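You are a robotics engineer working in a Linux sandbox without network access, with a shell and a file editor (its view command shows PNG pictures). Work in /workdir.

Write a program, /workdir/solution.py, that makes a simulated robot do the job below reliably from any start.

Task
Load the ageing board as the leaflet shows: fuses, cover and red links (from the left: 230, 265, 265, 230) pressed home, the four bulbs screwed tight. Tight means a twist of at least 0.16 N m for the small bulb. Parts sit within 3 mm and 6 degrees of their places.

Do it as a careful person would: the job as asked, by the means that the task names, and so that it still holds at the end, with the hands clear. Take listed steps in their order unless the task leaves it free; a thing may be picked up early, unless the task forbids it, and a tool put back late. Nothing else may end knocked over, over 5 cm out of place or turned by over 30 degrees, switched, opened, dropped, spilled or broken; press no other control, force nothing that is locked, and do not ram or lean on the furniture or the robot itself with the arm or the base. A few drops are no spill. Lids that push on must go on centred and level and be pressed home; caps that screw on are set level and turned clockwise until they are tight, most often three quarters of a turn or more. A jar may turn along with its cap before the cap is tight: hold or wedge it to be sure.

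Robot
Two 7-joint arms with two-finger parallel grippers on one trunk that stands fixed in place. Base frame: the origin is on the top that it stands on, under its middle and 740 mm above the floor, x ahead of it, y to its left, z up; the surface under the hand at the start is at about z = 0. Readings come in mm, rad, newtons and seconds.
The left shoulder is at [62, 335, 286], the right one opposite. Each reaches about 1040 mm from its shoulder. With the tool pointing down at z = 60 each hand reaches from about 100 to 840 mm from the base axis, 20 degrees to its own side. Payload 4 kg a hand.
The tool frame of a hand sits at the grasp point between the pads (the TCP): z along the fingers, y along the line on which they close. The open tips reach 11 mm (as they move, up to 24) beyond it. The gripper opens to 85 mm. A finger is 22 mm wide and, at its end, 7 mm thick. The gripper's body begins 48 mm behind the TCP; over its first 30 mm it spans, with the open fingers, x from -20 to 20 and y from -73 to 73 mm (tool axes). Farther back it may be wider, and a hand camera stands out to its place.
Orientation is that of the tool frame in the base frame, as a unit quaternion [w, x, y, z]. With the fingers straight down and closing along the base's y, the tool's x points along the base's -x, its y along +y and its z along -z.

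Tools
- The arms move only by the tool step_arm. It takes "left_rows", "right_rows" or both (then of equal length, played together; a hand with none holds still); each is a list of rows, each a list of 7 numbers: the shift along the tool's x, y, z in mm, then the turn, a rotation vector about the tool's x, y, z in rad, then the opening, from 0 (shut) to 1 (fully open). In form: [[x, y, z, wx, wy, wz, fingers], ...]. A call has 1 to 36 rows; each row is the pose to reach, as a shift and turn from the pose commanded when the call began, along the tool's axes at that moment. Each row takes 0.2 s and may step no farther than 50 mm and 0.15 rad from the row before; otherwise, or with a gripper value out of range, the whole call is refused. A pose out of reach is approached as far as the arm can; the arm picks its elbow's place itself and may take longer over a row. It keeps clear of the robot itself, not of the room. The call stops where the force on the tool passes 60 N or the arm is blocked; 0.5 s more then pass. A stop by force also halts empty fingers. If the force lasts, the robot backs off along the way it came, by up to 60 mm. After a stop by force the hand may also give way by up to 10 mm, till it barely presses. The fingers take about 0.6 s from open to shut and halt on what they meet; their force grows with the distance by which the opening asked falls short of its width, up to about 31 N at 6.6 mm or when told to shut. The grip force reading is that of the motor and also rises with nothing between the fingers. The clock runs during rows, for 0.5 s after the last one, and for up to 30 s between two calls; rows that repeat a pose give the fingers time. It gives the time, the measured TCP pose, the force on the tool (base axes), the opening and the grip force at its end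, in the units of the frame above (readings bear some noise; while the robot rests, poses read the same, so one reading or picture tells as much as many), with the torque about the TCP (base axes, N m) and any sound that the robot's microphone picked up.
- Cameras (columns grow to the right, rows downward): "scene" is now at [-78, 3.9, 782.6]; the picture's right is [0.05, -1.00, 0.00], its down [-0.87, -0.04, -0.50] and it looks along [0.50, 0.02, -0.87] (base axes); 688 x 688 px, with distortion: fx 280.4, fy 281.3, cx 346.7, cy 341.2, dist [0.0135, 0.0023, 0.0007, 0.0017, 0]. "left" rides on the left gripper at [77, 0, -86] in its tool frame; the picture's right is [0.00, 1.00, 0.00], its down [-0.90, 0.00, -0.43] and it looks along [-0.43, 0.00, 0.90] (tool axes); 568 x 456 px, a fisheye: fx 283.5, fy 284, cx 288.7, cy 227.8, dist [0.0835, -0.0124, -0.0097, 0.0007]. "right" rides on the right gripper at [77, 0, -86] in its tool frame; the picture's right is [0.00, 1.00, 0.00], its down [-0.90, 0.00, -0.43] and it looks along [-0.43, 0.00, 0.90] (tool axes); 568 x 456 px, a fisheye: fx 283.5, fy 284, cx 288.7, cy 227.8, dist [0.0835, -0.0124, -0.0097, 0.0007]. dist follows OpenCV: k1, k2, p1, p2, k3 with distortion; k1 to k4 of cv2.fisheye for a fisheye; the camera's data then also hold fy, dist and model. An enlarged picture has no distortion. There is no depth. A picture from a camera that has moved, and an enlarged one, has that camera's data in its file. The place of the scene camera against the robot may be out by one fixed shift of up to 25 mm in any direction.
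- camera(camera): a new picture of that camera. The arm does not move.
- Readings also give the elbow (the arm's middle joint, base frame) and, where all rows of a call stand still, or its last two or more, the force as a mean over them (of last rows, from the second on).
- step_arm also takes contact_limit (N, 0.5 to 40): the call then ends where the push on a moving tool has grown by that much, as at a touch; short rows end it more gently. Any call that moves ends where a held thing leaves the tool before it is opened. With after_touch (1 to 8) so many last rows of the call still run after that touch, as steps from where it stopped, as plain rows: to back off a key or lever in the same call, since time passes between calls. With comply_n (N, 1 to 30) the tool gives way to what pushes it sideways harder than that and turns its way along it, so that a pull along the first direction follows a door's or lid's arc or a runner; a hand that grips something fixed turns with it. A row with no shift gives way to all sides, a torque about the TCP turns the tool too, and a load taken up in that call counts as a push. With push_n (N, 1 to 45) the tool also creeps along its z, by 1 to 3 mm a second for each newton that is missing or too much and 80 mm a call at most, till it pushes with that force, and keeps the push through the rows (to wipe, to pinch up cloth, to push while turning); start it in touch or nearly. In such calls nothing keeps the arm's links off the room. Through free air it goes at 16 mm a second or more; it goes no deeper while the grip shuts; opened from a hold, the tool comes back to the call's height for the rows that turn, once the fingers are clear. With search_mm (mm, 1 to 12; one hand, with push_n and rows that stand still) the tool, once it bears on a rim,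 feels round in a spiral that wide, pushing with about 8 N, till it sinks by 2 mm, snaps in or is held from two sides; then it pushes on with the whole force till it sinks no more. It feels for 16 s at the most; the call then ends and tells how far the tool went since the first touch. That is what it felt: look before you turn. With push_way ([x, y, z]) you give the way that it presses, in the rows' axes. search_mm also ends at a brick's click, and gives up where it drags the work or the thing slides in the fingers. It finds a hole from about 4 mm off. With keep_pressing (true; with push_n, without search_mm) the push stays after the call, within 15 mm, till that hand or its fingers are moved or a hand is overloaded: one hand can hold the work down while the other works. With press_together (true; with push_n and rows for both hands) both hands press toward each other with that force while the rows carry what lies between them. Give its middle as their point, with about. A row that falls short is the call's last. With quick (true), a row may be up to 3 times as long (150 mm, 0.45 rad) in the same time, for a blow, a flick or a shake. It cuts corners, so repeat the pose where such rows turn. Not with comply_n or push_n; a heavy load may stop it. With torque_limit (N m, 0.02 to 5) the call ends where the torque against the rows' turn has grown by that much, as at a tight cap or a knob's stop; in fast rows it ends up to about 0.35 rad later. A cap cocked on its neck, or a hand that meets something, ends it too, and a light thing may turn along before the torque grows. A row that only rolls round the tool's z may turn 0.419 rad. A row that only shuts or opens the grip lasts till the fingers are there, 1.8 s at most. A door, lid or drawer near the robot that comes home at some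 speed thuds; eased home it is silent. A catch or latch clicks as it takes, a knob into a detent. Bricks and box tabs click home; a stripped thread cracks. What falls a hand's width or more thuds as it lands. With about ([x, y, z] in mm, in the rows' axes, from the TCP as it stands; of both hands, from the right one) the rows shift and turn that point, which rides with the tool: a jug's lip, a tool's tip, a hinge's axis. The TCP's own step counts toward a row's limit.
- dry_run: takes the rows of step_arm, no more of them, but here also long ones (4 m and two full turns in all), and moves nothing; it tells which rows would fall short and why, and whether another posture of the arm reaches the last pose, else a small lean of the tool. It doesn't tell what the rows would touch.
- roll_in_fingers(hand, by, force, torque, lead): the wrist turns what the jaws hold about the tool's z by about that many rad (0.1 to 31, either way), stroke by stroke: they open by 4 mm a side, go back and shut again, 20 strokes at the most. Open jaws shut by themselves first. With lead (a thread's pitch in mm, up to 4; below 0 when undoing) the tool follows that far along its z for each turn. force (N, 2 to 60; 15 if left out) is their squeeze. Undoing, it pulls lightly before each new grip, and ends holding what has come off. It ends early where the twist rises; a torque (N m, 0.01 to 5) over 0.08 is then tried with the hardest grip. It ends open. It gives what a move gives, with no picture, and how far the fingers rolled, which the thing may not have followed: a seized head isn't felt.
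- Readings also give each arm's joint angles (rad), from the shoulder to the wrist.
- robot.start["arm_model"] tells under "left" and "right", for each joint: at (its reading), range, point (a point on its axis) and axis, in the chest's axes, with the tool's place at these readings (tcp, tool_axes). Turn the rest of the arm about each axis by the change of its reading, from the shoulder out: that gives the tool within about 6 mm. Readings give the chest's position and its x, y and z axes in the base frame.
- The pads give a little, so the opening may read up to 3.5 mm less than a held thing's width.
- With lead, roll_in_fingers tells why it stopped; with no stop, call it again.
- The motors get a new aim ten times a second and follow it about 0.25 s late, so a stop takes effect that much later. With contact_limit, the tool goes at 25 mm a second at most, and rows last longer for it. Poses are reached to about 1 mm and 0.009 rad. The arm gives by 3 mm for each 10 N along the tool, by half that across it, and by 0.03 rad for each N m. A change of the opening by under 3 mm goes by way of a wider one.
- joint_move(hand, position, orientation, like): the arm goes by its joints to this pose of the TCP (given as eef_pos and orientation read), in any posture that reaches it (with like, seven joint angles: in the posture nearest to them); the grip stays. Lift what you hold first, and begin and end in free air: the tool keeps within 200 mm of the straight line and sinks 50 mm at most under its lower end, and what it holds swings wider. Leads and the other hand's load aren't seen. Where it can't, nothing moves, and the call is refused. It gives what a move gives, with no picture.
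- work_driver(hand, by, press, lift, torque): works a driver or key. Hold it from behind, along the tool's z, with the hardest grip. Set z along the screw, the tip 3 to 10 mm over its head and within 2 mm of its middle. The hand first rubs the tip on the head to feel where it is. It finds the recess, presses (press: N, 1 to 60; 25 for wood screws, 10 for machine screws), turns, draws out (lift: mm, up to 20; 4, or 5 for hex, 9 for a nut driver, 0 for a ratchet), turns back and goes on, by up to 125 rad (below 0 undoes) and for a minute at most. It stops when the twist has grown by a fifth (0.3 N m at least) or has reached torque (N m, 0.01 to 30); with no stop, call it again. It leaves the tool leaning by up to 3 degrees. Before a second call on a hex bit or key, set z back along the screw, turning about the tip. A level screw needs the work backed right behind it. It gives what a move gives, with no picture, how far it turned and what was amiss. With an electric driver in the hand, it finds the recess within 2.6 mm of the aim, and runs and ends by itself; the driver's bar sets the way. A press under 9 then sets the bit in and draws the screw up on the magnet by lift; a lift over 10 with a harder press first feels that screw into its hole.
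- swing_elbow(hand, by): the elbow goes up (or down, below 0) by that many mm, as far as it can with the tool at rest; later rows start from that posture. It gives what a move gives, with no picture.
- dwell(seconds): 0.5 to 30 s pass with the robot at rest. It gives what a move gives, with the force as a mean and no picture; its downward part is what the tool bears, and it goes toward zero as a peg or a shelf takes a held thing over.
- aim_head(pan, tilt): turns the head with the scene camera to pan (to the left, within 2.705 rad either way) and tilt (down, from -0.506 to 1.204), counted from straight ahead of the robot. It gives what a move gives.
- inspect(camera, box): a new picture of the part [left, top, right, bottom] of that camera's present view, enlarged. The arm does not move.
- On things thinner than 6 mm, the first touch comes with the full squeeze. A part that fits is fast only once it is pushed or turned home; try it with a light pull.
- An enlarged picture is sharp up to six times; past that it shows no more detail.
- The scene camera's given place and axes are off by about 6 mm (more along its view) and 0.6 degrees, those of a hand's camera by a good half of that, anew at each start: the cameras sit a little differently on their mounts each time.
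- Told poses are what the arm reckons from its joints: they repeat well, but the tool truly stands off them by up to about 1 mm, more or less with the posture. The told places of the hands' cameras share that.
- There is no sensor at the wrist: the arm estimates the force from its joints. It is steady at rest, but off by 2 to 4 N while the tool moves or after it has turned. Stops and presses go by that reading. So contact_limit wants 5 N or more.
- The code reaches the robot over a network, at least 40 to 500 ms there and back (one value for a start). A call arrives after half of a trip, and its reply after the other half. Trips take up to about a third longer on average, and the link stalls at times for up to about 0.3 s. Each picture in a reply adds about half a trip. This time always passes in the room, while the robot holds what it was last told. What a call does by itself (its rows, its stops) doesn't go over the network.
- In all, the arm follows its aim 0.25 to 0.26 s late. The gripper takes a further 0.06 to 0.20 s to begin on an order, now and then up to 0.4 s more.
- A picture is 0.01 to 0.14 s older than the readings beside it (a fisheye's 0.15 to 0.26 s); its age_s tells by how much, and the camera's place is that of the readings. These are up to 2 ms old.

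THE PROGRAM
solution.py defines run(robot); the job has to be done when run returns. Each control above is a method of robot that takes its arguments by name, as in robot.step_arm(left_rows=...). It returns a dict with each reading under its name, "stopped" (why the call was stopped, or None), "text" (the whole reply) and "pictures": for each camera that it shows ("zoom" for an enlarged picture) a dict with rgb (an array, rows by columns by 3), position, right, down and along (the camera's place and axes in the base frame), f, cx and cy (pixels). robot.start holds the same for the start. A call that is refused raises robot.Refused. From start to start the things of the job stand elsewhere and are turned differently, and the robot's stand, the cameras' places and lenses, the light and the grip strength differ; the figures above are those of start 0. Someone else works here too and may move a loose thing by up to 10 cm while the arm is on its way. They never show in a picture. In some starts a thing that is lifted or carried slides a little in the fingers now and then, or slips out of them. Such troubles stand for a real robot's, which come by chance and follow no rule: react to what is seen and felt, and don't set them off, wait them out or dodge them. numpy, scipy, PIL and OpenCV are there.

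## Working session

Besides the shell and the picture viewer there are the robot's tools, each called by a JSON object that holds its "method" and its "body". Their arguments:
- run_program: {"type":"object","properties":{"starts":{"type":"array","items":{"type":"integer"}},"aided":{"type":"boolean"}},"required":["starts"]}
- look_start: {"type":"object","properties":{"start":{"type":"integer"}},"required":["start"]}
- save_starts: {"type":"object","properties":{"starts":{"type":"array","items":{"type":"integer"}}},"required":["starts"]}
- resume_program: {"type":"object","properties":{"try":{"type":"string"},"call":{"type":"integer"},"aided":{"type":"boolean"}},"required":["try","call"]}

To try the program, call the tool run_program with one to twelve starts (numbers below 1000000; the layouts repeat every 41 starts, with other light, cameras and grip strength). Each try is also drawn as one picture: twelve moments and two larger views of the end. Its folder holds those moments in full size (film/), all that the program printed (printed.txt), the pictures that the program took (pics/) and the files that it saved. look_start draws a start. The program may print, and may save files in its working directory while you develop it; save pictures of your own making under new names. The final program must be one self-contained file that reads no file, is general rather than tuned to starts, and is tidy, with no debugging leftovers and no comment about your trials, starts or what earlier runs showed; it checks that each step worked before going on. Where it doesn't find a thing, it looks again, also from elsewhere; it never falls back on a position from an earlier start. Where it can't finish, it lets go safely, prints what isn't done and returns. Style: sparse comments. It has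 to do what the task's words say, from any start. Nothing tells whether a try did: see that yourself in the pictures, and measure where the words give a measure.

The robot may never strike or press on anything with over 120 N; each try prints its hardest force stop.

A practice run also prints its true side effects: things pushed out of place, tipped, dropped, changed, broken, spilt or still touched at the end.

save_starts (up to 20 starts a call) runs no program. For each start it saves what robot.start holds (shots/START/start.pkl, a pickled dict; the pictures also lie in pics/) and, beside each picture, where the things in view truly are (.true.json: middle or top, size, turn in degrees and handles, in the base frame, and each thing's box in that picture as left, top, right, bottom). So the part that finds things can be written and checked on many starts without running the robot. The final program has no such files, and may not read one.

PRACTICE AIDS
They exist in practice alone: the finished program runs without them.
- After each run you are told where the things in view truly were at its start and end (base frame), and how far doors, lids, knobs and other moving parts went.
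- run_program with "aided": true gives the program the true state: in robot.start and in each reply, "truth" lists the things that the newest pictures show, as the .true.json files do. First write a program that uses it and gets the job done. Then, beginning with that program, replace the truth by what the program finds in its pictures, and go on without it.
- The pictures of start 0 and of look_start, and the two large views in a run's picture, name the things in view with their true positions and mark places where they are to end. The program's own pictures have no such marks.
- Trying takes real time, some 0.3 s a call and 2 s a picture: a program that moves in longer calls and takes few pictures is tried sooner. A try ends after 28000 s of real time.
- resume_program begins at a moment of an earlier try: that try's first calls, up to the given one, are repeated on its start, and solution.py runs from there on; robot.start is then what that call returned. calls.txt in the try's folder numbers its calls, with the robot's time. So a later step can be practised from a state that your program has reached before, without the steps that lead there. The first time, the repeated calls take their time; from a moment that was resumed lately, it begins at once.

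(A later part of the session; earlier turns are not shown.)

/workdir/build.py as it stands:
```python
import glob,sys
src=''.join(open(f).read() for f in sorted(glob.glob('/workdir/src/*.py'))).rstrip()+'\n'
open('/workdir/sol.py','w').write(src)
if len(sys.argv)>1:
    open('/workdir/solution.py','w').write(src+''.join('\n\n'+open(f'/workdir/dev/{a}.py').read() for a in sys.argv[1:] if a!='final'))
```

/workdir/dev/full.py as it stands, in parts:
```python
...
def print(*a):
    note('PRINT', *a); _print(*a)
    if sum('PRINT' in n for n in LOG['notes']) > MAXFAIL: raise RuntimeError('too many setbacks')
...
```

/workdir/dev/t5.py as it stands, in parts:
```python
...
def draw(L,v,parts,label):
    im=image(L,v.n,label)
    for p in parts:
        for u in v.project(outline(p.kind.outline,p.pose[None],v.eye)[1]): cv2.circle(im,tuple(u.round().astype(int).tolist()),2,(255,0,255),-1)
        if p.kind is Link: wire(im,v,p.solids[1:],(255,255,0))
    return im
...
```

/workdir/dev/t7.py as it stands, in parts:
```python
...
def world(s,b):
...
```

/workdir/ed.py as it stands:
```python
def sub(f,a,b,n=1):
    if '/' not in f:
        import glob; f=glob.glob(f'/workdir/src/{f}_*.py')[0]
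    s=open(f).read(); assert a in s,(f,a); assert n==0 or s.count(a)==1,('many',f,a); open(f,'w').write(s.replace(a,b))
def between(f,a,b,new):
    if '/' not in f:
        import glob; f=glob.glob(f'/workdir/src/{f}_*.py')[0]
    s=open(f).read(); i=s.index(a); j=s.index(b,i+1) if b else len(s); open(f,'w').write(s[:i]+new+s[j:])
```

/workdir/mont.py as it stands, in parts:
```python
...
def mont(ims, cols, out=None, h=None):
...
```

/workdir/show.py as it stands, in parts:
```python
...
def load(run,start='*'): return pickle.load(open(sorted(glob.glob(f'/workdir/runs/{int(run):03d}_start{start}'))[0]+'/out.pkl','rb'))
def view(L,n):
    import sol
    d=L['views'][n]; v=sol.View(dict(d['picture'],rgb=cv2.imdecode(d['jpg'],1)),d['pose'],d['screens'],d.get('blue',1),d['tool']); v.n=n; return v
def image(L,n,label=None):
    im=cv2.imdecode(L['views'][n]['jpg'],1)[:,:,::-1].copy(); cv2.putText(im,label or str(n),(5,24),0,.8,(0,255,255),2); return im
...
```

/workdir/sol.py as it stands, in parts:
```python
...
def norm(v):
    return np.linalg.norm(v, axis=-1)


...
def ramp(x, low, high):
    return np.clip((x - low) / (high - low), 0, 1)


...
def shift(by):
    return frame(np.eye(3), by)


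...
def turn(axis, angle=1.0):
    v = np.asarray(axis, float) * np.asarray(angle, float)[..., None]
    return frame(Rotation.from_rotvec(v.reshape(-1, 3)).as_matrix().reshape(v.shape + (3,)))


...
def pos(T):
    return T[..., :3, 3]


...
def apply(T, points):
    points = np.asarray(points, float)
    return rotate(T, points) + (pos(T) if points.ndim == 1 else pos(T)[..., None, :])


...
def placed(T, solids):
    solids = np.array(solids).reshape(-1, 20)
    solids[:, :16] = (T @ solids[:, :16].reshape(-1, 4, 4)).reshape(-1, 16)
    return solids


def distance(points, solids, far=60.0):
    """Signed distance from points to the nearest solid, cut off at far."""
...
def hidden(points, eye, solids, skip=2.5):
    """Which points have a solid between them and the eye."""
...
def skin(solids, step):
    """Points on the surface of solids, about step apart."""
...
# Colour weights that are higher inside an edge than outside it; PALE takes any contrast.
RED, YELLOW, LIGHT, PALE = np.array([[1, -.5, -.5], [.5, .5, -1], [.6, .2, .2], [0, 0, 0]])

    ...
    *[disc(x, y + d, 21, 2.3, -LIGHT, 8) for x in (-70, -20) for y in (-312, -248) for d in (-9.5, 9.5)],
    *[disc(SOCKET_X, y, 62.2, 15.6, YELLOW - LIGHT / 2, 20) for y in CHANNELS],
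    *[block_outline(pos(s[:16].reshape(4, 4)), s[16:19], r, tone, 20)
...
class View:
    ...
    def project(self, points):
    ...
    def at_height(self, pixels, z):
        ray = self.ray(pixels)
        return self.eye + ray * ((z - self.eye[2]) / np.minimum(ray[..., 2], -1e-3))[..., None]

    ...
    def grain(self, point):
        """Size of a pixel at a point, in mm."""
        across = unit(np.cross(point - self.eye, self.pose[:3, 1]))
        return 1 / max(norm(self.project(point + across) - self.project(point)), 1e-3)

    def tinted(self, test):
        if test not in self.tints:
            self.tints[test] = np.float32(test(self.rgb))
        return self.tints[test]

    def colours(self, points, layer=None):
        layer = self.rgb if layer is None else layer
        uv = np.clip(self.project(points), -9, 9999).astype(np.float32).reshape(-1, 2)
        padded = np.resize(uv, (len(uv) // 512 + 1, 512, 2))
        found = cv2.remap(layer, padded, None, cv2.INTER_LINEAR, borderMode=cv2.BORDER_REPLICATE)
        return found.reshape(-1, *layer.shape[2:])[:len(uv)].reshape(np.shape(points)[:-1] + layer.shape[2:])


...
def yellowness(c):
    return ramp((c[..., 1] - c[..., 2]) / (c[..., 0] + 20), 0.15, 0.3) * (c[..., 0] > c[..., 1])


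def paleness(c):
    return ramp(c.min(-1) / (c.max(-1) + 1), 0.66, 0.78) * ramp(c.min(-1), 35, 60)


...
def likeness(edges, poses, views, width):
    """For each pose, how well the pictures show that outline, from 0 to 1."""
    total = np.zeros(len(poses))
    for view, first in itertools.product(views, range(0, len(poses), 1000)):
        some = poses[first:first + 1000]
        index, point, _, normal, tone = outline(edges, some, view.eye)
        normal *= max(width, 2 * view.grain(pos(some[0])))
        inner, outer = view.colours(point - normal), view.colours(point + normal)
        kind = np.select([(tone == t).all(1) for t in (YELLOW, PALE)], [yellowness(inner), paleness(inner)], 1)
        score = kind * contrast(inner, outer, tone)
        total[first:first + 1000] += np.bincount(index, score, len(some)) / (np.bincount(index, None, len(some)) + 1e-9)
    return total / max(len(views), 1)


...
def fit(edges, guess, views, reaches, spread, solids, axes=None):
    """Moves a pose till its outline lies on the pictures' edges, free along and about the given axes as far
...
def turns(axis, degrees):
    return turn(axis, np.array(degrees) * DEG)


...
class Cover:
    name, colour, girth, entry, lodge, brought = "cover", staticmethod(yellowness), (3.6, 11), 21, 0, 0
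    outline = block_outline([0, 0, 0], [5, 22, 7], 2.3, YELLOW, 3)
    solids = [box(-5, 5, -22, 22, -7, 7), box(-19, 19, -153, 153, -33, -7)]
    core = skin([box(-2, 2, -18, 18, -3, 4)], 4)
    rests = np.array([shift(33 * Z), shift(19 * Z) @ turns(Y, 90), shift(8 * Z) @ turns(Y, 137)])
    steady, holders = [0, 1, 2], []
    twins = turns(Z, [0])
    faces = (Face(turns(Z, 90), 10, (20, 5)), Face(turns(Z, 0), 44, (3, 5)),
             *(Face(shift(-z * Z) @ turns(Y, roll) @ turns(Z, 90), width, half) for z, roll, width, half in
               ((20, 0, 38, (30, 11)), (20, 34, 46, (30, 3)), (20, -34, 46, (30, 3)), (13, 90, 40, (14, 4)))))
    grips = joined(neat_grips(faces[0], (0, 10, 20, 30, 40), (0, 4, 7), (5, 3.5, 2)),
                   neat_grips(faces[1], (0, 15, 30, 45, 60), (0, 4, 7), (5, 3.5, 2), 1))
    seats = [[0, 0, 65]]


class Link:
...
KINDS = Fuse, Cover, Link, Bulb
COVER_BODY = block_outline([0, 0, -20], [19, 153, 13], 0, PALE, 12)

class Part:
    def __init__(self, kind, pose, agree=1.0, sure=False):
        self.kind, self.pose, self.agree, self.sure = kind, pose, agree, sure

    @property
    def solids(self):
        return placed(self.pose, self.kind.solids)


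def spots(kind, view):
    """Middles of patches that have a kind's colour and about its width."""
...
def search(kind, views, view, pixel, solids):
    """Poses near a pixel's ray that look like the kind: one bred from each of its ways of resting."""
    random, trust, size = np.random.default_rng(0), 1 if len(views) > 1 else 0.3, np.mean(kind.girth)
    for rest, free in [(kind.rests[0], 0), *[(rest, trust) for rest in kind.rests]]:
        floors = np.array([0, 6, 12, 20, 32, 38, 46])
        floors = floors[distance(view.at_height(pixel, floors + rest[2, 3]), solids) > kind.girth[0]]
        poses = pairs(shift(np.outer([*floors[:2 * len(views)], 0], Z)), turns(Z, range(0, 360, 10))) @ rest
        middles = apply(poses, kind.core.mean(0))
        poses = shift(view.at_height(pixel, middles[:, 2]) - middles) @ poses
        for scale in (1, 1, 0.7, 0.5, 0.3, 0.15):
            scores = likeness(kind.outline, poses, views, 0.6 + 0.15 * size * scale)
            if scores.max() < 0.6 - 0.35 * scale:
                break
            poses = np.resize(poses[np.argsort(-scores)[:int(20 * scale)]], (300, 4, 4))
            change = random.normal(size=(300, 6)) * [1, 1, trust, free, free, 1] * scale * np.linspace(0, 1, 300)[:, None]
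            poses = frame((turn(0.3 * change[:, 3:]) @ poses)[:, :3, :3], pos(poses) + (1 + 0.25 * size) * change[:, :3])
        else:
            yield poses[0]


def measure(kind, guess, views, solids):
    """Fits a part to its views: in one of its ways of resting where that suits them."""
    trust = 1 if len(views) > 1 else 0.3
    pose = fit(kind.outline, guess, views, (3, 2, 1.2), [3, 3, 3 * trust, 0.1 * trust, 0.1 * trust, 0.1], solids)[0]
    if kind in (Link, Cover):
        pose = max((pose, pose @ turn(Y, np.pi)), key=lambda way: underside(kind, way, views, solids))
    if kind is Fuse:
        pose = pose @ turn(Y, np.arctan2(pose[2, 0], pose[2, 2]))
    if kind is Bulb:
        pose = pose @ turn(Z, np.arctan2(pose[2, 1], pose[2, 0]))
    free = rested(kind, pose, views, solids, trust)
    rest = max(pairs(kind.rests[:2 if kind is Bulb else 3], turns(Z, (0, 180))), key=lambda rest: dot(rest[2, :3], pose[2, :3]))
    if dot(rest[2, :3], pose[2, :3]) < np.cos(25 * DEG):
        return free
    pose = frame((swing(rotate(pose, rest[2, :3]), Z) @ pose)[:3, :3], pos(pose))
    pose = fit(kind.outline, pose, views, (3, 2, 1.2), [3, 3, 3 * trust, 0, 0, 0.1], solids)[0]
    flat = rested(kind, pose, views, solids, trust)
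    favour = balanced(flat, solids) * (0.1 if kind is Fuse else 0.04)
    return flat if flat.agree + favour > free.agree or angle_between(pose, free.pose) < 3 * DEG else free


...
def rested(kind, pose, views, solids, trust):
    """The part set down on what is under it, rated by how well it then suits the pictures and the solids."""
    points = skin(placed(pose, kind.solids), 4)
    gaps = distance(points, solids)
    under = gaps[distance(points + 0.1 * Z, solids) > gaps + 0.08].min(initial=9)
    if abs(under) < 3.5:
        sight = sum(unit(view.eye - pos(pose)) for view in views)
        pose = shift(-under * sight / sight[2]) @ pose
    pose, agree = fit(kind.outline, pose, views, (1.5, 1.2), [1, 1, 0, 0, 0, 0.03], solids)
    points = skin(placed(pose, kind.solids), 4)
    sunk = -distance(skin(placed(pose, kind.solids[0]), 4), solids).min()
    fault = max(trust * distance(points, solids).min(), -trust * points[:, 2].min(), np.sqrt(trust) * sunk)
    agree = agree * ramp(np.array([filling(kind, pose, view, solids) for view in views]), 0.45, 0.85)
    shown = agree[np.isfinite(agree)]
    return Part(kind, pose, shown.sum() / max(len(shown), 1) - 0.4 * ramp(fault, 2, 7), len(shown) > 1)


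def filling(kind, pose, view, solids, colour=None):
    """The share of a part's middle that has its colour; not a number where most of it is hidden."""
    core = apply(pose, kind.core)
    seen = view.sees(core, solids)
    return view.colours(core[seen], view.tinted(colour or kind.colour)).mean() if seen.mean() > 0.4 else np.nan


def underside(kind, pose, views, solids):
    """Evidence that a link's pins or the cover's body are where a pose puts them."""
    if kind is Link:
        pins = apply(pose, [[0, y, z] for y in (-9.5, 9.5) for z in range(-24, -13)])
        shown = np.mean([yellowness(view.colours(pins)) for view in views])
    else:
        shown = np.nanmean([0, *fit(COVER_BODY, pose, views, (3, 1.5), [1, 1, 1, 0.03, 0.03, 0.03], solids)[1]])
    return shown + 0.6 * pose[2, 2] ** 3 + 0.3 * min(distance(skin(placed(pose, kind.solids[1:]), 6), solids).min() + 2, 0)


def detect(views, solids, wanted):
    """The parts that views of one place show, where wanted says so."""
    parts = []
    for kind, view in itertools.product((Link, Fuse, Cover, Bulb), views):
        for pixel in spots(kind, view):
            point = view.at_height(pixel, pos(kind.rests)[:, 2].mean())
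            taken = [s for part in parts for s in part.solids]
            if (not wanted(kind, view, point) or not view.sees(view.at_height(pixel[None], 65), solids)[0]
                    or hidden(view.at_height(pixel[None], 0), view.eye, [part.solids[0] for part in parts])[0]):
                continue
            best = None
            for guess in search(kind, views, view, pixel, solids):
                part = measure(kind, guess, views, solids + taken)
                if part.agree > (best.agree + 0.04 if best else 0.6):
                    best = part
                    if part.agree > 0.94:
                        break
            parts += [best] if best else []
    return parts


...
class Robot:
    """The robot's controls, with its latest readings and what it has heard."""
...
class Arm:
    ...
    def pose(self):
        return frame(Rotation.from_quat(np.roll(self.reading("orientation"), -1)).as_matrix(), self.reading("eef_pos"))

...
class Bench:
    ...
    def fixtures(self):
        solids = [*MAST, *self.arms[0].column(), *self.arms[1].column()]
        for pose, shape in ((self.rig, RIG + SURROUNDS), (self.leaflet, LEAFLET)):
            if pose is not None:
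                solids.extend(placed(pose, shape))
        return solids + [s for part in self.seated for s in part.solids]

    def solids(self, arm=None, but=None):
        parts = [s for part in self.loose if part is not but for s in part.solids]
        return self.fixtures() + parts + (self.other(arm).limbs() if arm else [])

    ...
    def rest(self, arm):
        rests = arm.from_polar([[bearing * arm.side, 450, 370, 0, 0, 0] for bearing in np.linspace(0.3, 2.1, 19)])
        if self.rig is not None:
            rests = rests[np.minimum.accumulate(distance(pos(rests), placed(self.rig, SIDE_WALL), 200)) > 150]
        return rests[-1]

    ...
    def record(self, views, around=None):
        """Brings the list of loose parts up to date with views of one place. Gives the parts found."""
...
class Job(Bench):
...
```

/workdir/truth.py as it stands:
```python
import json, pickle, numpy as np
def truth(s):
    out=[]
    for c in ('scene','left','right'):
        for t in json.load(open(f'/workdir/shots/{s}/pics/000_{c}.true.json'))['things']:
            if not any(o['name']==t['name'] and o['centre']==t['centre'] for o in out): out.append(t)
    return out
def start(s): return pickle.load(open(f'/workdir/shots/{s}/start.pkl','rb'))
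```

```bash
cd /workdir; cat > e_tmp.py <<'EOF'
from ed import *
sub('e','''        floors = np.array([0, 6, 12, 20, 32, 38, 46])
        floors = floors[distance(view.at_height(pixel, floors + rest[2, 3]), solids) > kind.girth[0]]
''','''        floors = np.array([0, 6, 12, 20, 32, 38, 46, 58, 64])
        middles = view.at_height(pixel, floors + rest[2, 3])
        floors = floors[(distance(middles, solids) > kind.girth[0]) & ~hidden(middles, view.eye, solids)]
''')
EOF
python3 e_tmp.py; python3 build.py; cd dev; cat > t21.py <<'EOF'
from t7 import *
def pstr(p): return f"{p.kind.name}{pos(p.pose).round().astype(int).tolist()} up{p.pose[2,:3].round(2).tolist()} {p.agree:.2f}{'S' if p.sure else ''}"
def bench(L,s,upto):
    class Q: start=start(s%41)
    b=Job(Robot(Q)); world(s%41,b); b.loose=[]
    for kk in KINDS[:upto]: b.seated+=[Part(kk,b.rig@shift(x)) for x in kk.seats]
    return b
def one(a):
    run,s,upto,ns=a.split(':'); L=load(run,s); b=bench(L,int(s),int(upto)); vs=[view(L,int(n)) for n in ns.split(',')]; t=time.time()
    P=b.record(vs); print(a,'; '.join(map(pstr,P)),f't{time.time()-t:.0f}',flush=True); return draw(L,vs[0],P,a)
if __name__=='__main__':
    import multiprocessing as mp
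    mont(mp.Pool(2).map(one,sys.argv[1:],1),4,'../v/a.png',340)
EOF
python3 t21.py 18:37:1:{56,59,61,73,82,119,151,161,190,61\,73,73\,119} 18:75:2:{59\,60,77,74,112}
```

```text
18:37:1:56 bulb[333, 692, 66] up[0.0, -0.0, 1.0] 1.00; bulb[195, 612, 22] up[1.0, 0.0, 0.0] 0.91; bulb[69, 609, 65] up[-0.0, -0.0, 1.0] 0.94 t4
18:37:1:59 bulb[355, 564, 67] up[0.15, -0.0, 0.99] 0.92; bulb[332, 693, 63] up[0.0, 0.0, 1.0] 0.92; bulb[67, 609, 61] up[-0.0, -0.0, 1.0] 0.96; bulb[195, 610, 22] up[1.0, 0.0, -0.0] 0.91 t6
18:37:1:61 link[153, 359, 26] up[0.0, 0.0, 1.0] 0.95; bulb[331, 692, 67] up[0.0, -0.0, 1.0] 0.97; bulb[194, 612, 22] up[1.0, 0.0, -0.0] 0.91; bulb[69, 609, 66] up[-0.0, -0.0, 1.0] 0.92 t4
18:37:1:73 bulb[194, 613, 24] up[1.0, -0.0, 0.08] 0.88; bulb[67, 611, 65] up[-0.0, -0.0, 1.0] 0.91 t3
18:37:1:82 bulb[355, 564, 61] up[0.0, 0.0, 1.0] 0.93; bulb[334, 691, 64] up[-0.0, -0.0, 1.0] 0.91; bulb[195, 611, 22] up[1.0, 0.0, -0.0] 0.89; bulb[67, 608, 61] up[-0.0, -0.0, 1.0] 0.95 t4
18:37:1:119 bulb[331, 690, 67] up[0.0, 0.0, 1.0] 0.87; bulb[356, 564, 67] up[-0.0, -0.0, 1.0] 0.90; bulb[-58, 719, 22] up[1.0, 0.0, 0.0] 0.61; bulb[198, 597, 22] up[1.0, 0.0, 0.0] 0.68 t10
18:37:1:151 fuse[300, 496, 54] up[-0.0, 0.0, 1.0] 0.86; bulb[329, 690, 62] up[0.05, -0.0, 1.0] 0.84; bulb[356, 564, 66] up[-0.0, -0.0, 1.0] 0.90; bulb[222, 614, 50] up[0.85, 0.0, 0.52] 0.72 t8
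18:37:1:190 link[156, 364, 31] up[0.0, 0.0, 1.0] 0.88; bulb[331, 692, 68] up[-0.0, 0.0, 1.0] 0.94; bulb[194, 612, 22] up[1.0, 0.0, 0.0] 0.91; bulb[69, 609, 65] up[-0.0, -0.0, 1.0] 0.94 t5
18:37:1:161 bulb[70, 608, 65] up[0.0, -0.0, 1.0] 0.90; bulb[335, 690, 64] up[-0.0, -0.0, 1.0] 0.96; bulb[196, 610, 27] up[0.97, 0.0, 0.26] 0.98; bulb[356, 562, 61] up[0.09, -0.0, 1.0] 0.98 t11
18:37:1:61,73 bulb[331, 692, 67] up[-0.0, 0.0, 1.0] 0.97; bulb[194, 612, 25] up[0.98, -0.0, 0.21] 0.88S; bulb[66, 609, 61] up[-0.0, 0.0, 1.0] 0.93S t8
18:37:1:73,119 bulb[195, 611, 25] up[0.98, -0.0, 0.21] 0.84S; bulb[341, 689, 83] up[0.28, 0.0, 0.96] 0.67; bulb[356, 563, 66] up[-0.0, 0.0, 1.0] 0.70 t16
18:75:2:59,60 link[250, -221, 65] up[1.0, -0.0, -0.0] 0.97S; link[21, -233, 26] up[-0.0, -0.0, 1.0] 0.66 t17
18:75:2:77 link[251, -222, 65] up[-1.0, -0.0, -0.0] 0.97; bulb[230, -205, 83] up[1.0, 0.0, 0.0] 0.70 t6
18:75:2:74 link[248, -220, 70] up[-1.0, -0.0, -0.0] 0.97; bulb[230, -143, 83] up[1.0, 0.0, -0.0] 0.77 t4
18:75:2:112 link[188, 51, 64] up[0.0, -0.01, -1.0] 0.93; link[251, -271, 30] up[0.0, 0.0, 1.0] 0.83; link[187, -51, 58] up[-0.0, -0.0, 1.0] 1.00; bulb[197, 241, 64] up[-0.0, 0.0, 1.0] 0.97; bulb[385, 256, 61] up[0.0, -0.0, 1.0] 0.94; bulb[239, 144, 49] up[0.68, 0.0, 0.73] 0.88; bulb[243, -133, 75] up[-0.0, -0.0, 1.0] 0.74; bulb[306, -136, 70] up[0.63, 0.0, 0.78] 0.75 t14
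```

```bash
cd /workdir/dev; cat > t22.py <<'EOF'
from t21 import *
L=load(18,37); ims=[]; ms=[]
for n in (48,61,73,119,151):
    v=view(L,n); c=v.project(np.array([202,846,8.])).astype(int); h=int(55/v.grain(np.array([202,846,8.])))
    def crop(im): return cv2.resize(cv2.getRectSubPix(im,(2*h,2*h),tuple(map(float,c))),(260,260),interpolation=cv2.INTER_CUBIC)
    ims.append(crop(image(L,n,' '))); ms.append(crop(np.uint8(255*np.dstack([v.tinted(yellowness)]*3))))
    sub=cv2.getRectSubPix(v.rgb,(2*h,2*h),tuple(map(float,c))).reshape(-1,3); y=(sub[:,1]-sub[:,2])/(sub[:,0]+20); print(n,sub[np.argsort(-y)[len(y)//100]],[p.round() for p in spots(Cover,v) if norm(p-c)<h],c)
mont(ims+ms,5,'../v/a.png',260)
EOF
python3 t22.py
```

```text
48 [20.13 34.15 22.75] [] [25 33]
61 [137.39 116.92  76.27] [array([ 37., 330.])] [ 37 327]
73 [146.18 123.15  78.23] [array([117.,  97.])] [120  98]
119 [151.8  129.66  87.74] [] [ 39 283]
151 [127.68 111.26  74.63] [] [ 38 278]
```

View /workdir/v/a.png

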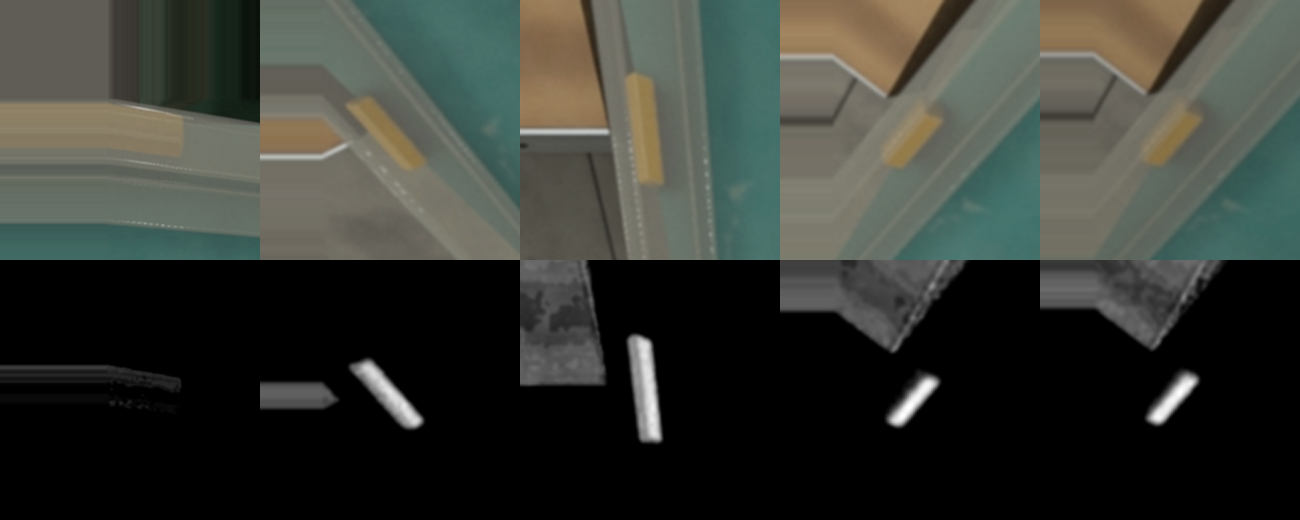

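```bash
cd /workdir; cat > e_tmp.py <<'EOF'
from ed import *
sub('b','''RED, YELLOW, LIGHT, PALE = np.array([[1, -.5, -.5], [.5, .5, -1], [.6, .2, .2], [0, 0, 0]])''',
'''RED, YELLOW, LIGHT, PALE = np.array([[1, -.5, -.5], [1, 1, -2], [.6, .2, .2], [0, 0, 0]])''')
sub('b','YELLOW - LIGHT / 2','(YELLOW - LIGHT) / 2')
sub('c','''def paleness(c):''','''def goldenness(c):
    return ramp((c[..., 1] - c[..., 2]) / (c[..., 0] + 20), 0.25, 0.35) * (c[..., 0] > c[..., 1])


def tawniness(c):
    """Yellow, also as it looks through the cover's walls."""
    return ramp((c[..., 0] - c[..., 2]) / (c[..., 0] + 20), 0.15, 0.24) * ramp((c[..., 1] - c[..., 2]) / (c[..., 0] + 20), 0.08, 0.14)


def paleness(c):''')
sub('d','[yellowness(inner), paleness(inner)]','[tawniness(inner), paleness(inner)]')
sub('e','"cover", staticmethod(yellowness)','"cover", staticmethod(tawniness)')
sub('e','''    if kind in (Link, Cover):
        pose = max((pose, pose @ turn(Y, np.pi)), key=lambda way: underside(kind, way, views, solids))
''','''    if kind in (Link, Cover):
        pose = max(pose @ turns(Y, range(0, 360, 180 if kind is Link else 15)), key=lambda way: underside(kind, way, views, solids))
    if kind is Cover:
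        pose = fit(np.vstack([kind.outline, COVER_BODY]), pose, views, (3, 2, 1.2), [1, 1, trust, 0.05 * trust, 0.05 * trust, 0.05], solids)[0]
''')
sub('e','''    shown = agree[np.isfinite(agree)]
''','''    if kind is Cover:
        bright = np.nanmax([0, *(filling(kind, pose, view, solids, goldenness) for view in views)])
        agree *= max(ramp(bright, 0.4, 0.8), ramp(cover_body(pose, views, solids), 0.2, 0.8))
    shown = agree[np.isfinite(agree)]
''')
between('e','def underside','def detect','''def cover_body(pose, views, solids):
    """The share of the clear body's outline that is seen where a pose puts it."""
    agree = fit(COVER_BODY, pose, views, (3, 1.5), [1, 1, 1, 0.03, 0.03, 0.03], solids)[1]
    return np.nansum(agree) / max(np.isfinite(agree).sum(), 1)


def underside(kind, pose, views, solids):
    """Evidence that a link's pins or the cover's body are where a pose puts them."""
    if kind is Link:
        pins = apply(pose, [[0, y, z] for y in (-9.5, 9.5) for z in range(-24, -13)])
        shown = np.mean([yellowness(view.colours(pins)) for view in views]) + 0.6 * pose[2, 2] ** 3
    else:
        shown = cover_body(pose, views, solids) + 0.25 * max(pose[2, 2], 0) ** 9
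    return shown + 0.3 * min(distance(skin(placed(pose, kind.solids[1:]), 6), solids).min() + 2, 0)


''')
EOF
python3 e_tmp.py; python3 build.py; cd dev; sed -i 's/P=b.record(vs); print/P=[p for p in b.record(vs) if p.kind.name[0] in os.environ.get("K","fclb")]; print/' t21.py;  K=c python3 t21.py 18:37:1:{43\,44,56,59,61,73,82,119,151,161,190,61\,73,73\,119}
```

```text
18:37:1:56 cover[202, 848, 9] up[-0.68, -0.0, -0.73] 0.71 t4
18:37:1:43,44 cover[196, 784, 33] up[-0.0, -0.0, 1.0] 0.99S t6
18:37:1:59  t5
18:37:1:61  t4
18:37:1:73  t3
18:37:1:82  t4
18:37:1:151  t7
18:37:1:119  t10
18:37:1:190  t5
18:37:1:161  t9
18:37:1:61,73 cover[201, 849, 9] up[-0.68, -0.0, -0.73] 0.65S t7
18:37:1:73,119  t13Traceback (most recent call last):
  File "/workdir/e_tmp.py", line 5, in <module>
    sub('c','''def paleness(c):''','''def goldenness(c):
    ~~~^^^^^^^^^^^^^^^^^^^^^^^^^^^^^^^^^^^^^^^^^^^^^^^^^
        return ramp((c[..., 1] - c[..., 2]) / (c[..., 0] + 20), 0.25, 0.35) * (c[..., 0] > c[..., 1])
        ^^^^^^^^^^^^^^^^^^^^^^^^^^^^^^^^^^^^^^^^^^^^^^^^^^^^^^^^^^^^^^^^^^^^^^^^^^^^^^^^^^^^^^^^^^^^^
    ...<6 lines>...
    
    
    def paleness(c):''')
    ^^^^^^^^^^^^^^^^^^^^
  File "/workdir/ed.py", line 4, in sub
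    s=open(f).read(); assert a in s,(f,a); assert n==0 or s.count(a)==1,('many',f,a); open(f,'w').write(s.replace(a,b))
                             ^^^^^^
AssertionError: ('/workdir/src/c_view.py', 'def paleness(c):')
```

```bash
cd /workdir; python3 - <<'EOF'
s=open('e_tmp.py').read(); i=s.index("sub('c',"); open('e_tmp.py','w').write("from ed import *\n"+s[i:].replace("sub('c',","sub('d',"))
EOF
python3 e_tmp.py; python3 build.py; cd dev; K=c python3 t21.py 18:37:1:{43\,44,56,59,61,73,82,119,151,161,190,61\,73,73\,119}
```

```text
18:37:1:56  t6
18:37:1:43,44  t14
18:37:1:59 cover[209, 832, 31] up[-0.43, -0.19, -0.88] 0.68 t10
18:37:1:61  t4
18:37:1:73 cover[202, 849, 9] up[-0.68, 0.0, -0.73] 1.00 t3
18:37:1:82 cover[207, 838, 33] up[0.0, 0.0, 1.0] 0.85 t4
18:37:1:119 cover[207, 841, 16] up[0.76, 0.04, -0.65] 0.74 t8
18:37:1:151 cover[212, 835, 32] up[0.61, 0.17, -0.77] 0.70 t8
18:37:1:190  t7
18:37:1:161  t13
18:37:1:61,73 cover[201, 849, 9] up[-0.68, 0.0, -0.73] 1.00S t6
18:37:1:73,119  t15
```

```bash
cd /workdir/dev; cat > t23.py <<'EOF'
from t21 import *
for a in sys.argv[2:]:
    run,s,upto,ns=a.split(':'); L=load(run,s); b=bench(L,int(s),int(upto)); vs=[view(L,int(n)) for n in ns.split(',')]; S=b.fixtures(); c=np.array(eval(sys.argv[1]),float)
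    print(a)
    for v in vs[:1]:
        for px in spots(Cover,v):
            if norm(px-v.project(c))*v.grain(c)>30: continue
            print(' spot',px.round(),v.colours(c).round())
            for g in search(Cover,vs,v,px,S):
                p=measure(Cover,g,vs,S)
                print('  guess',pstr(Part(Cover,g)),'->',pstr(p),'body',round(cover_body(p.pose,vs,S),2),'handle',fit(Cover.outline,p.pose,vs,(1.5,1.2),[1,1,0,0,0,.03],S)[1],'fill',[round(float(filling(Cover,p.pose,w,S)),2) for w in vs],'gold',[round(float(filling(Cover,p.pose,w,S,goldenness)),2) for w in vs])
EOF
python3 t23.py 196,784,33 18:37:1:43,44; python3 t23.py 202,849,9 18:37:1:{56,61,82,161,190,73\,119}
```

```text
18:37:1:43,44
 spot [361. 354.] [203. 161.  56.]
  guess cover[196, 784, 33] up[0.0, 0.0, 1.0] 1.00 -> cover[196, 784, 33] up[0.31, 0.02, -0.95] 0.37S body 0.58 handle [0.97 0.6 ] fill [1.0, 1.0] gold [1.0, 1.0]
  guess cover[196, 784, 33] up[0.0, 0.0, 1.0] 1.00 -> cover[196, 784, 32] up[0.05, 0.05, -1.0] 0.60S body 0.56 handle [1. 1.] fill [1.0, 1.0] gold [1.0, 1.0]
  guess cover[197, 784, 31] up[-0.99, -0.06, 0.13] 1.00 -> cover[196, 786, 34] up[-0.5, 0.06, -0.86] 0.15S body 0.55 handle [0.55 0.53] fill [0.99, 1.0] gold [0.85, 0.92]
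  guess cover[193, 784, 20] up[-0.21, 0.64, -0.74] 1.00 -> cover[194, 785, 25] up[-0.19, 0.6, -0.78] 0.50S body 0.59 handle [1.  0.8] fill [1.0, 1.0] gold [1.0, 1.0]
18:37:1:56
 spot [152. 309.] [149. 127.  85.]
  guess cover[204, 834, 32] up[0.0, 0.0, 1.0] 1.00 -> cover[202, 836, 33] up[0.0, 0.0, 1.0] 0.50 body 0.89 handle [0.5] fill [0.97] gold [0.08]
  guess cover[205, 833, 34] up[0.18, 0.05, 0.98] 1.00 -> cover[202, 834, 33] up[-0.65, 0.06, -0.76] 0.31 body 0.62 handle [0.82] fill [0.99] gold [0.13]
  guess cover[203, 842, 20] up[-0.98, -0.2, -0.0] 1.00 -> cover[202, 841, 21] up[-0.26, -0.21, -0.94] 0.28 body 0.42 handle [0.95] fill [1.0] gold [0.14]
  guess cover[202, 848, 8] up[-0.75, 0.05, -0.66] 1.00 -> cover[202, 847, 9] up[-0.3, 0.06, -0.95] 0.27 body 0.37 handle [0.97] fill [1.0] gold [0.15]
18:37:1:61
 spot [ 35. 329.] [144. 121.  81.]
  guess cover[205, 832, 32] up[-0.28, 0.13, 0.95] 1.00 -> cover[207, 832, 32] up[0.68, -0.0, -0.73] 0.41 body 1.0 handle [0.82] fill [0.95] gold [0.11]
  guess cover[203, 837, 27] up[-0.91, -0.37, -0.2] 1.00 -> cover[204, 838, 28] up[0.89, -0.37, -0.27] -0.17 body 0.42 handle [0.6] fill [0.93] gold [0.09]
  guess cover[200, 849, 8] up[-0.73, -0.09, -0.68] 1.00 -> cover[200, 851, 9] up[0.68, 0.0, -0.73] 0.11 body 0.31 handle [0.57] fill [1.0] gold [0.09]
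 spot [  1. 331.] [144. 121.  81.]
18:37:1:82
 spot [176. 249.] [145. 130. 100.]
  guess cover[206, 838, 33] up[0.0, 0.0, 1.0] 1.00 -> cover[207, 838, 33] up[0.0, 0.0, 1.0] 0.85 body 0.85 handle [0.85] fill [0.95] gold [0.11]
  guess cover[204, 838, 32] up[0.05, 0.25, 0.97] 1.00 -> cover[204, 841, 32] up[-0.7, 0.26, -0.67] 0.18 body 0.62 handle [0.55] fill [0.94] gold [0.09]
  guess cover[203, 843, 19] up[-0.99, -0.16, 0.02] 1.00 -> cover[202, 845, 18] up[0.68, -0.0, -0.73] 0.27 body 0.61 handle [0.53] fill [0.96] gold [0.09]
  guess cover[202, 847, 8] up[-0.71, 0.05, -0.7] 1.00 -> cover[201, 846, 9] up[-0.28, 0.04, -0.96] 0.43 body 0.62 handle [0.62] fill [1.0] gold [0.18]
18:37:1:161
 spot [425. 128.] [154. 136.  99.]
  guess cover[191, 838, 31] up[-0.4, 0.15, 0.9] 1.00 -> cover[198, 836, 31] up[0.17, 0.15, -0.97] 0.26 body 0.51 handle [0.78] fill [0.9] gold [0.12]
  guess cover[190, 847, 7] up[-0.4, -0.27, -0.87] 1.00 -> cover[191, 846, 7] up[0.87, -0.27, -0.42] -0.30 body 0.44 handle [0.33] fill [0.78] gold [0.09]
18:37:1:190
 spot [  1. 331.] [146. 124.  80.]
 spot [ 38. 329.] [146. 124.  80.]
  guess cover[204, 832, 33] up[0.24, 0.01, 0.97] 1.00 -> cover[203, 835, 33] up[0.0, -0.0, 1.0] 0.42 body 0.7 handle [0.47] fill [0.88] gold [0.06]
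  guess cover[202, 844, 17] up[-0.98, 0.19, -0.09] 1.00 -> cover[201, 846, 17] up[-0.68, -0.0, -0.73] -0.05 body 0.17 handle [0.5] fill [0.97] gold [0.09]
  guess cover[201, 849, 8] up[-0.72, -0.08, -0.69] 1.00 -> cover[201, 850, 10] up[0.27, -0.09, -0.96] 0.23 body 0.44 handle [0.6] fill [0.98] gold [0.1]
18:37:1:73,119
 spot [117. 100.] [152. 130.  87.]
  guess cover[195, 834, 38] up[-0.35, -0.37, 0.86] 1.00 -> cover[194, 837, 37] up[-0.9, -0.42, -0.09] -0.32S body 0.37 handle [0.6  0.26] fill [0.99, 0.31] gold [0.11, 0.04]
  guess cover[198, 842, 22] up[-0.71, 0.52, 0.47] 1.00 -> cover[198, 842, 19] up[-0.76, 0.51, -0.39] -0.14S body 0.48 handle [0.57 0.55] fill [1.0, 0.92] gold [0.1, 0.15]
  guess cover[199, 842, 19] up[-0.41, -0.1, -0.91] 1.00 -> cover[200, 844, 16] up[-0.68, -0.0, -0.73] 0.39S body 0.9 handle [0.88 0.78] fill [1.0, 0.89] gold [0.16, 0.06]
```

```bash
cd /workdir; cat > e_tmp.py <<'EOF'
from ed import *
between('e','''    pose = fit(kind.outline, guess, views, (3, 2, 1.2), [3, 3, 3 * trust, 0.1''','''    if kind is Fuse:
        pose = pose @ turn(Y''','''    pose = fit(figure(kind), guess, views, (3, 2, 1.2), [3, 3, 3 * trust, 0.1 * trust, 0.1 * trust, 0.1], solids)[0]
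    if kind is Link:
        pose = max((pose, pose @ turn(Y, np.pi)), key=lambda way: pins_shown(way, views, solids))
''')
sub('e','pose = fit(kind.outline, pose, views, (3, 2, 1.2), [3, 3, 3 * trust, 0, 0, 0.1]','pose = fit(figure(kind), pose, views, (3, 2, 1.2), [3, 3, 3 * trust, 0, 0, 0.1]')
sub('e','likeness(kind.outline, poses, views, 0.6','likeness(figure(kind), poses, views, 0.6')
sub('e','''class Part:''','''def figure(kind):
    """A kind's outline along with its fainter edges."""
    return np.vstack([kind.outline, COVER_BODY]) if kind is Cover else kind.outline


class Part:''')
between('e','''    if kind is Cover:
        bright''','''    shown = agree[''','''    if kind is Cover:
        body = np.nan_to_num(fit(COVER_BODY, pose, views, (2, 1.2), [1, 1, 1, 0.01, 0.01, 0.01], solids)[1])
        share = 0.65 * np.nanmax([0.5, *(filling(kind, pose, view, solids, goldenness) for view in views)])
        agree = ramp(agree, 0.2, 0.5) * (share * agree + (1 - share) * ramp(body, 0.3, 0.85))
''')
between('e','def cover_body','def detect','''def pins_shown(pose, views, solids):
    """Evidence that a link's pins are where a pose puts them."""
    pins = apply(pose, [[0, y, z] for y in (-9.5, 9.5) for z in range(-24, -13)])
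    shown = np.mean([yellowness(view.colours(pins)) for view in views])
    return shown + 0.6 * pose[2, 2] ** 3 + 0.3 * min(distance(skin(placed(pose, Link.solids[1:]), 6), solids).min() + 2, 0)


''')
sub('dev/t23.py',"round(cover_body(p.pose,vs,S),2)","fit(COVER_BODY,p.pose,vs,(2,1.2),[1,1,1,.01,.01,.01],S)[1]")
EOF
python3 e_tmp.py; python3 build.py; cd dev; python3 t23.py 196,784,33 18:37:1:43,44; K=c python3 t21.py 18:37:1:{56,59,61,73,82,119,151,161,190,61\,73,73\,119,82\,151,161\,190}
```

```text
18:37:1:43,44
 spot [361. 354.] [203. 161.  56.]
  guess cover[196, 784, 31] up[0.0, 0.0, 1.0] 1.00 -> cover[196, 784, 33] up[0.0, -0.0, 1.0] 1.00S body [1. 1.] handle [1.   0.97] fill [1.0, 1.0] gold [1.0, 1.0]
  guess cover[197, 784, 32] up[0.01, 0.0, 1.0] 1.00 -> cover[196, 784, 33] up[0.0, -0.0, 1.0] 1.00S body [1. 1.] handle [1.   0.97] fill [1.0, 1.0] gold [1.0, 1.0]
  guess cover[188, 786, 17] up[-0.07, -0.19, -0.98] 1.00 -> cover[190, 786, 15] up[-0.06, -0.22, -0.97] 0.29S body [0.72 0.45] handle [0.95 0.7 ] fill [1.0, 0.8] gold [1.0, 0.77]
18:37:1:56 cover[202, 835, 32] up[0.2, 0.01, 0.98] 0.95 t4
18:37:1:61 cover[201, 845, 14] up[-0.68, 0.0, -0.73] 0.97 t3
18:37:1:59 cover[203, 848, 9] up[-0.68, 0.0, -0.73] 0.98 t7
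18:37:1:73 cover[202, 848, 9] up[-0.68, 0.0, -0.73] 0.99 t3
18:37:1:82 cover[202, 847, 9] up[-0.68, 0.0, -0.73] 1.00 t5
18:37:1:151  t8
18:37:1:119  t12
18:37:1:190 cover[201, 849, 9] up[-0.68, 0.0, -0.73] 0.98 t6
18:37:1:161  t11
18:37:1:61,73 cover[201, 848, 9] up[-0.68, 0.0, -0.73] 1.00S t6
18:37:1:73,119  t15
18:37:1:82,151 cover[202, 846, 9] up[-0.68, 0.0, -0.73] 1.00S t14
18:37:1:161,190 cover[203, 847, 9] up[-0.68, 0.0, -0.73] 0.99S t17
```

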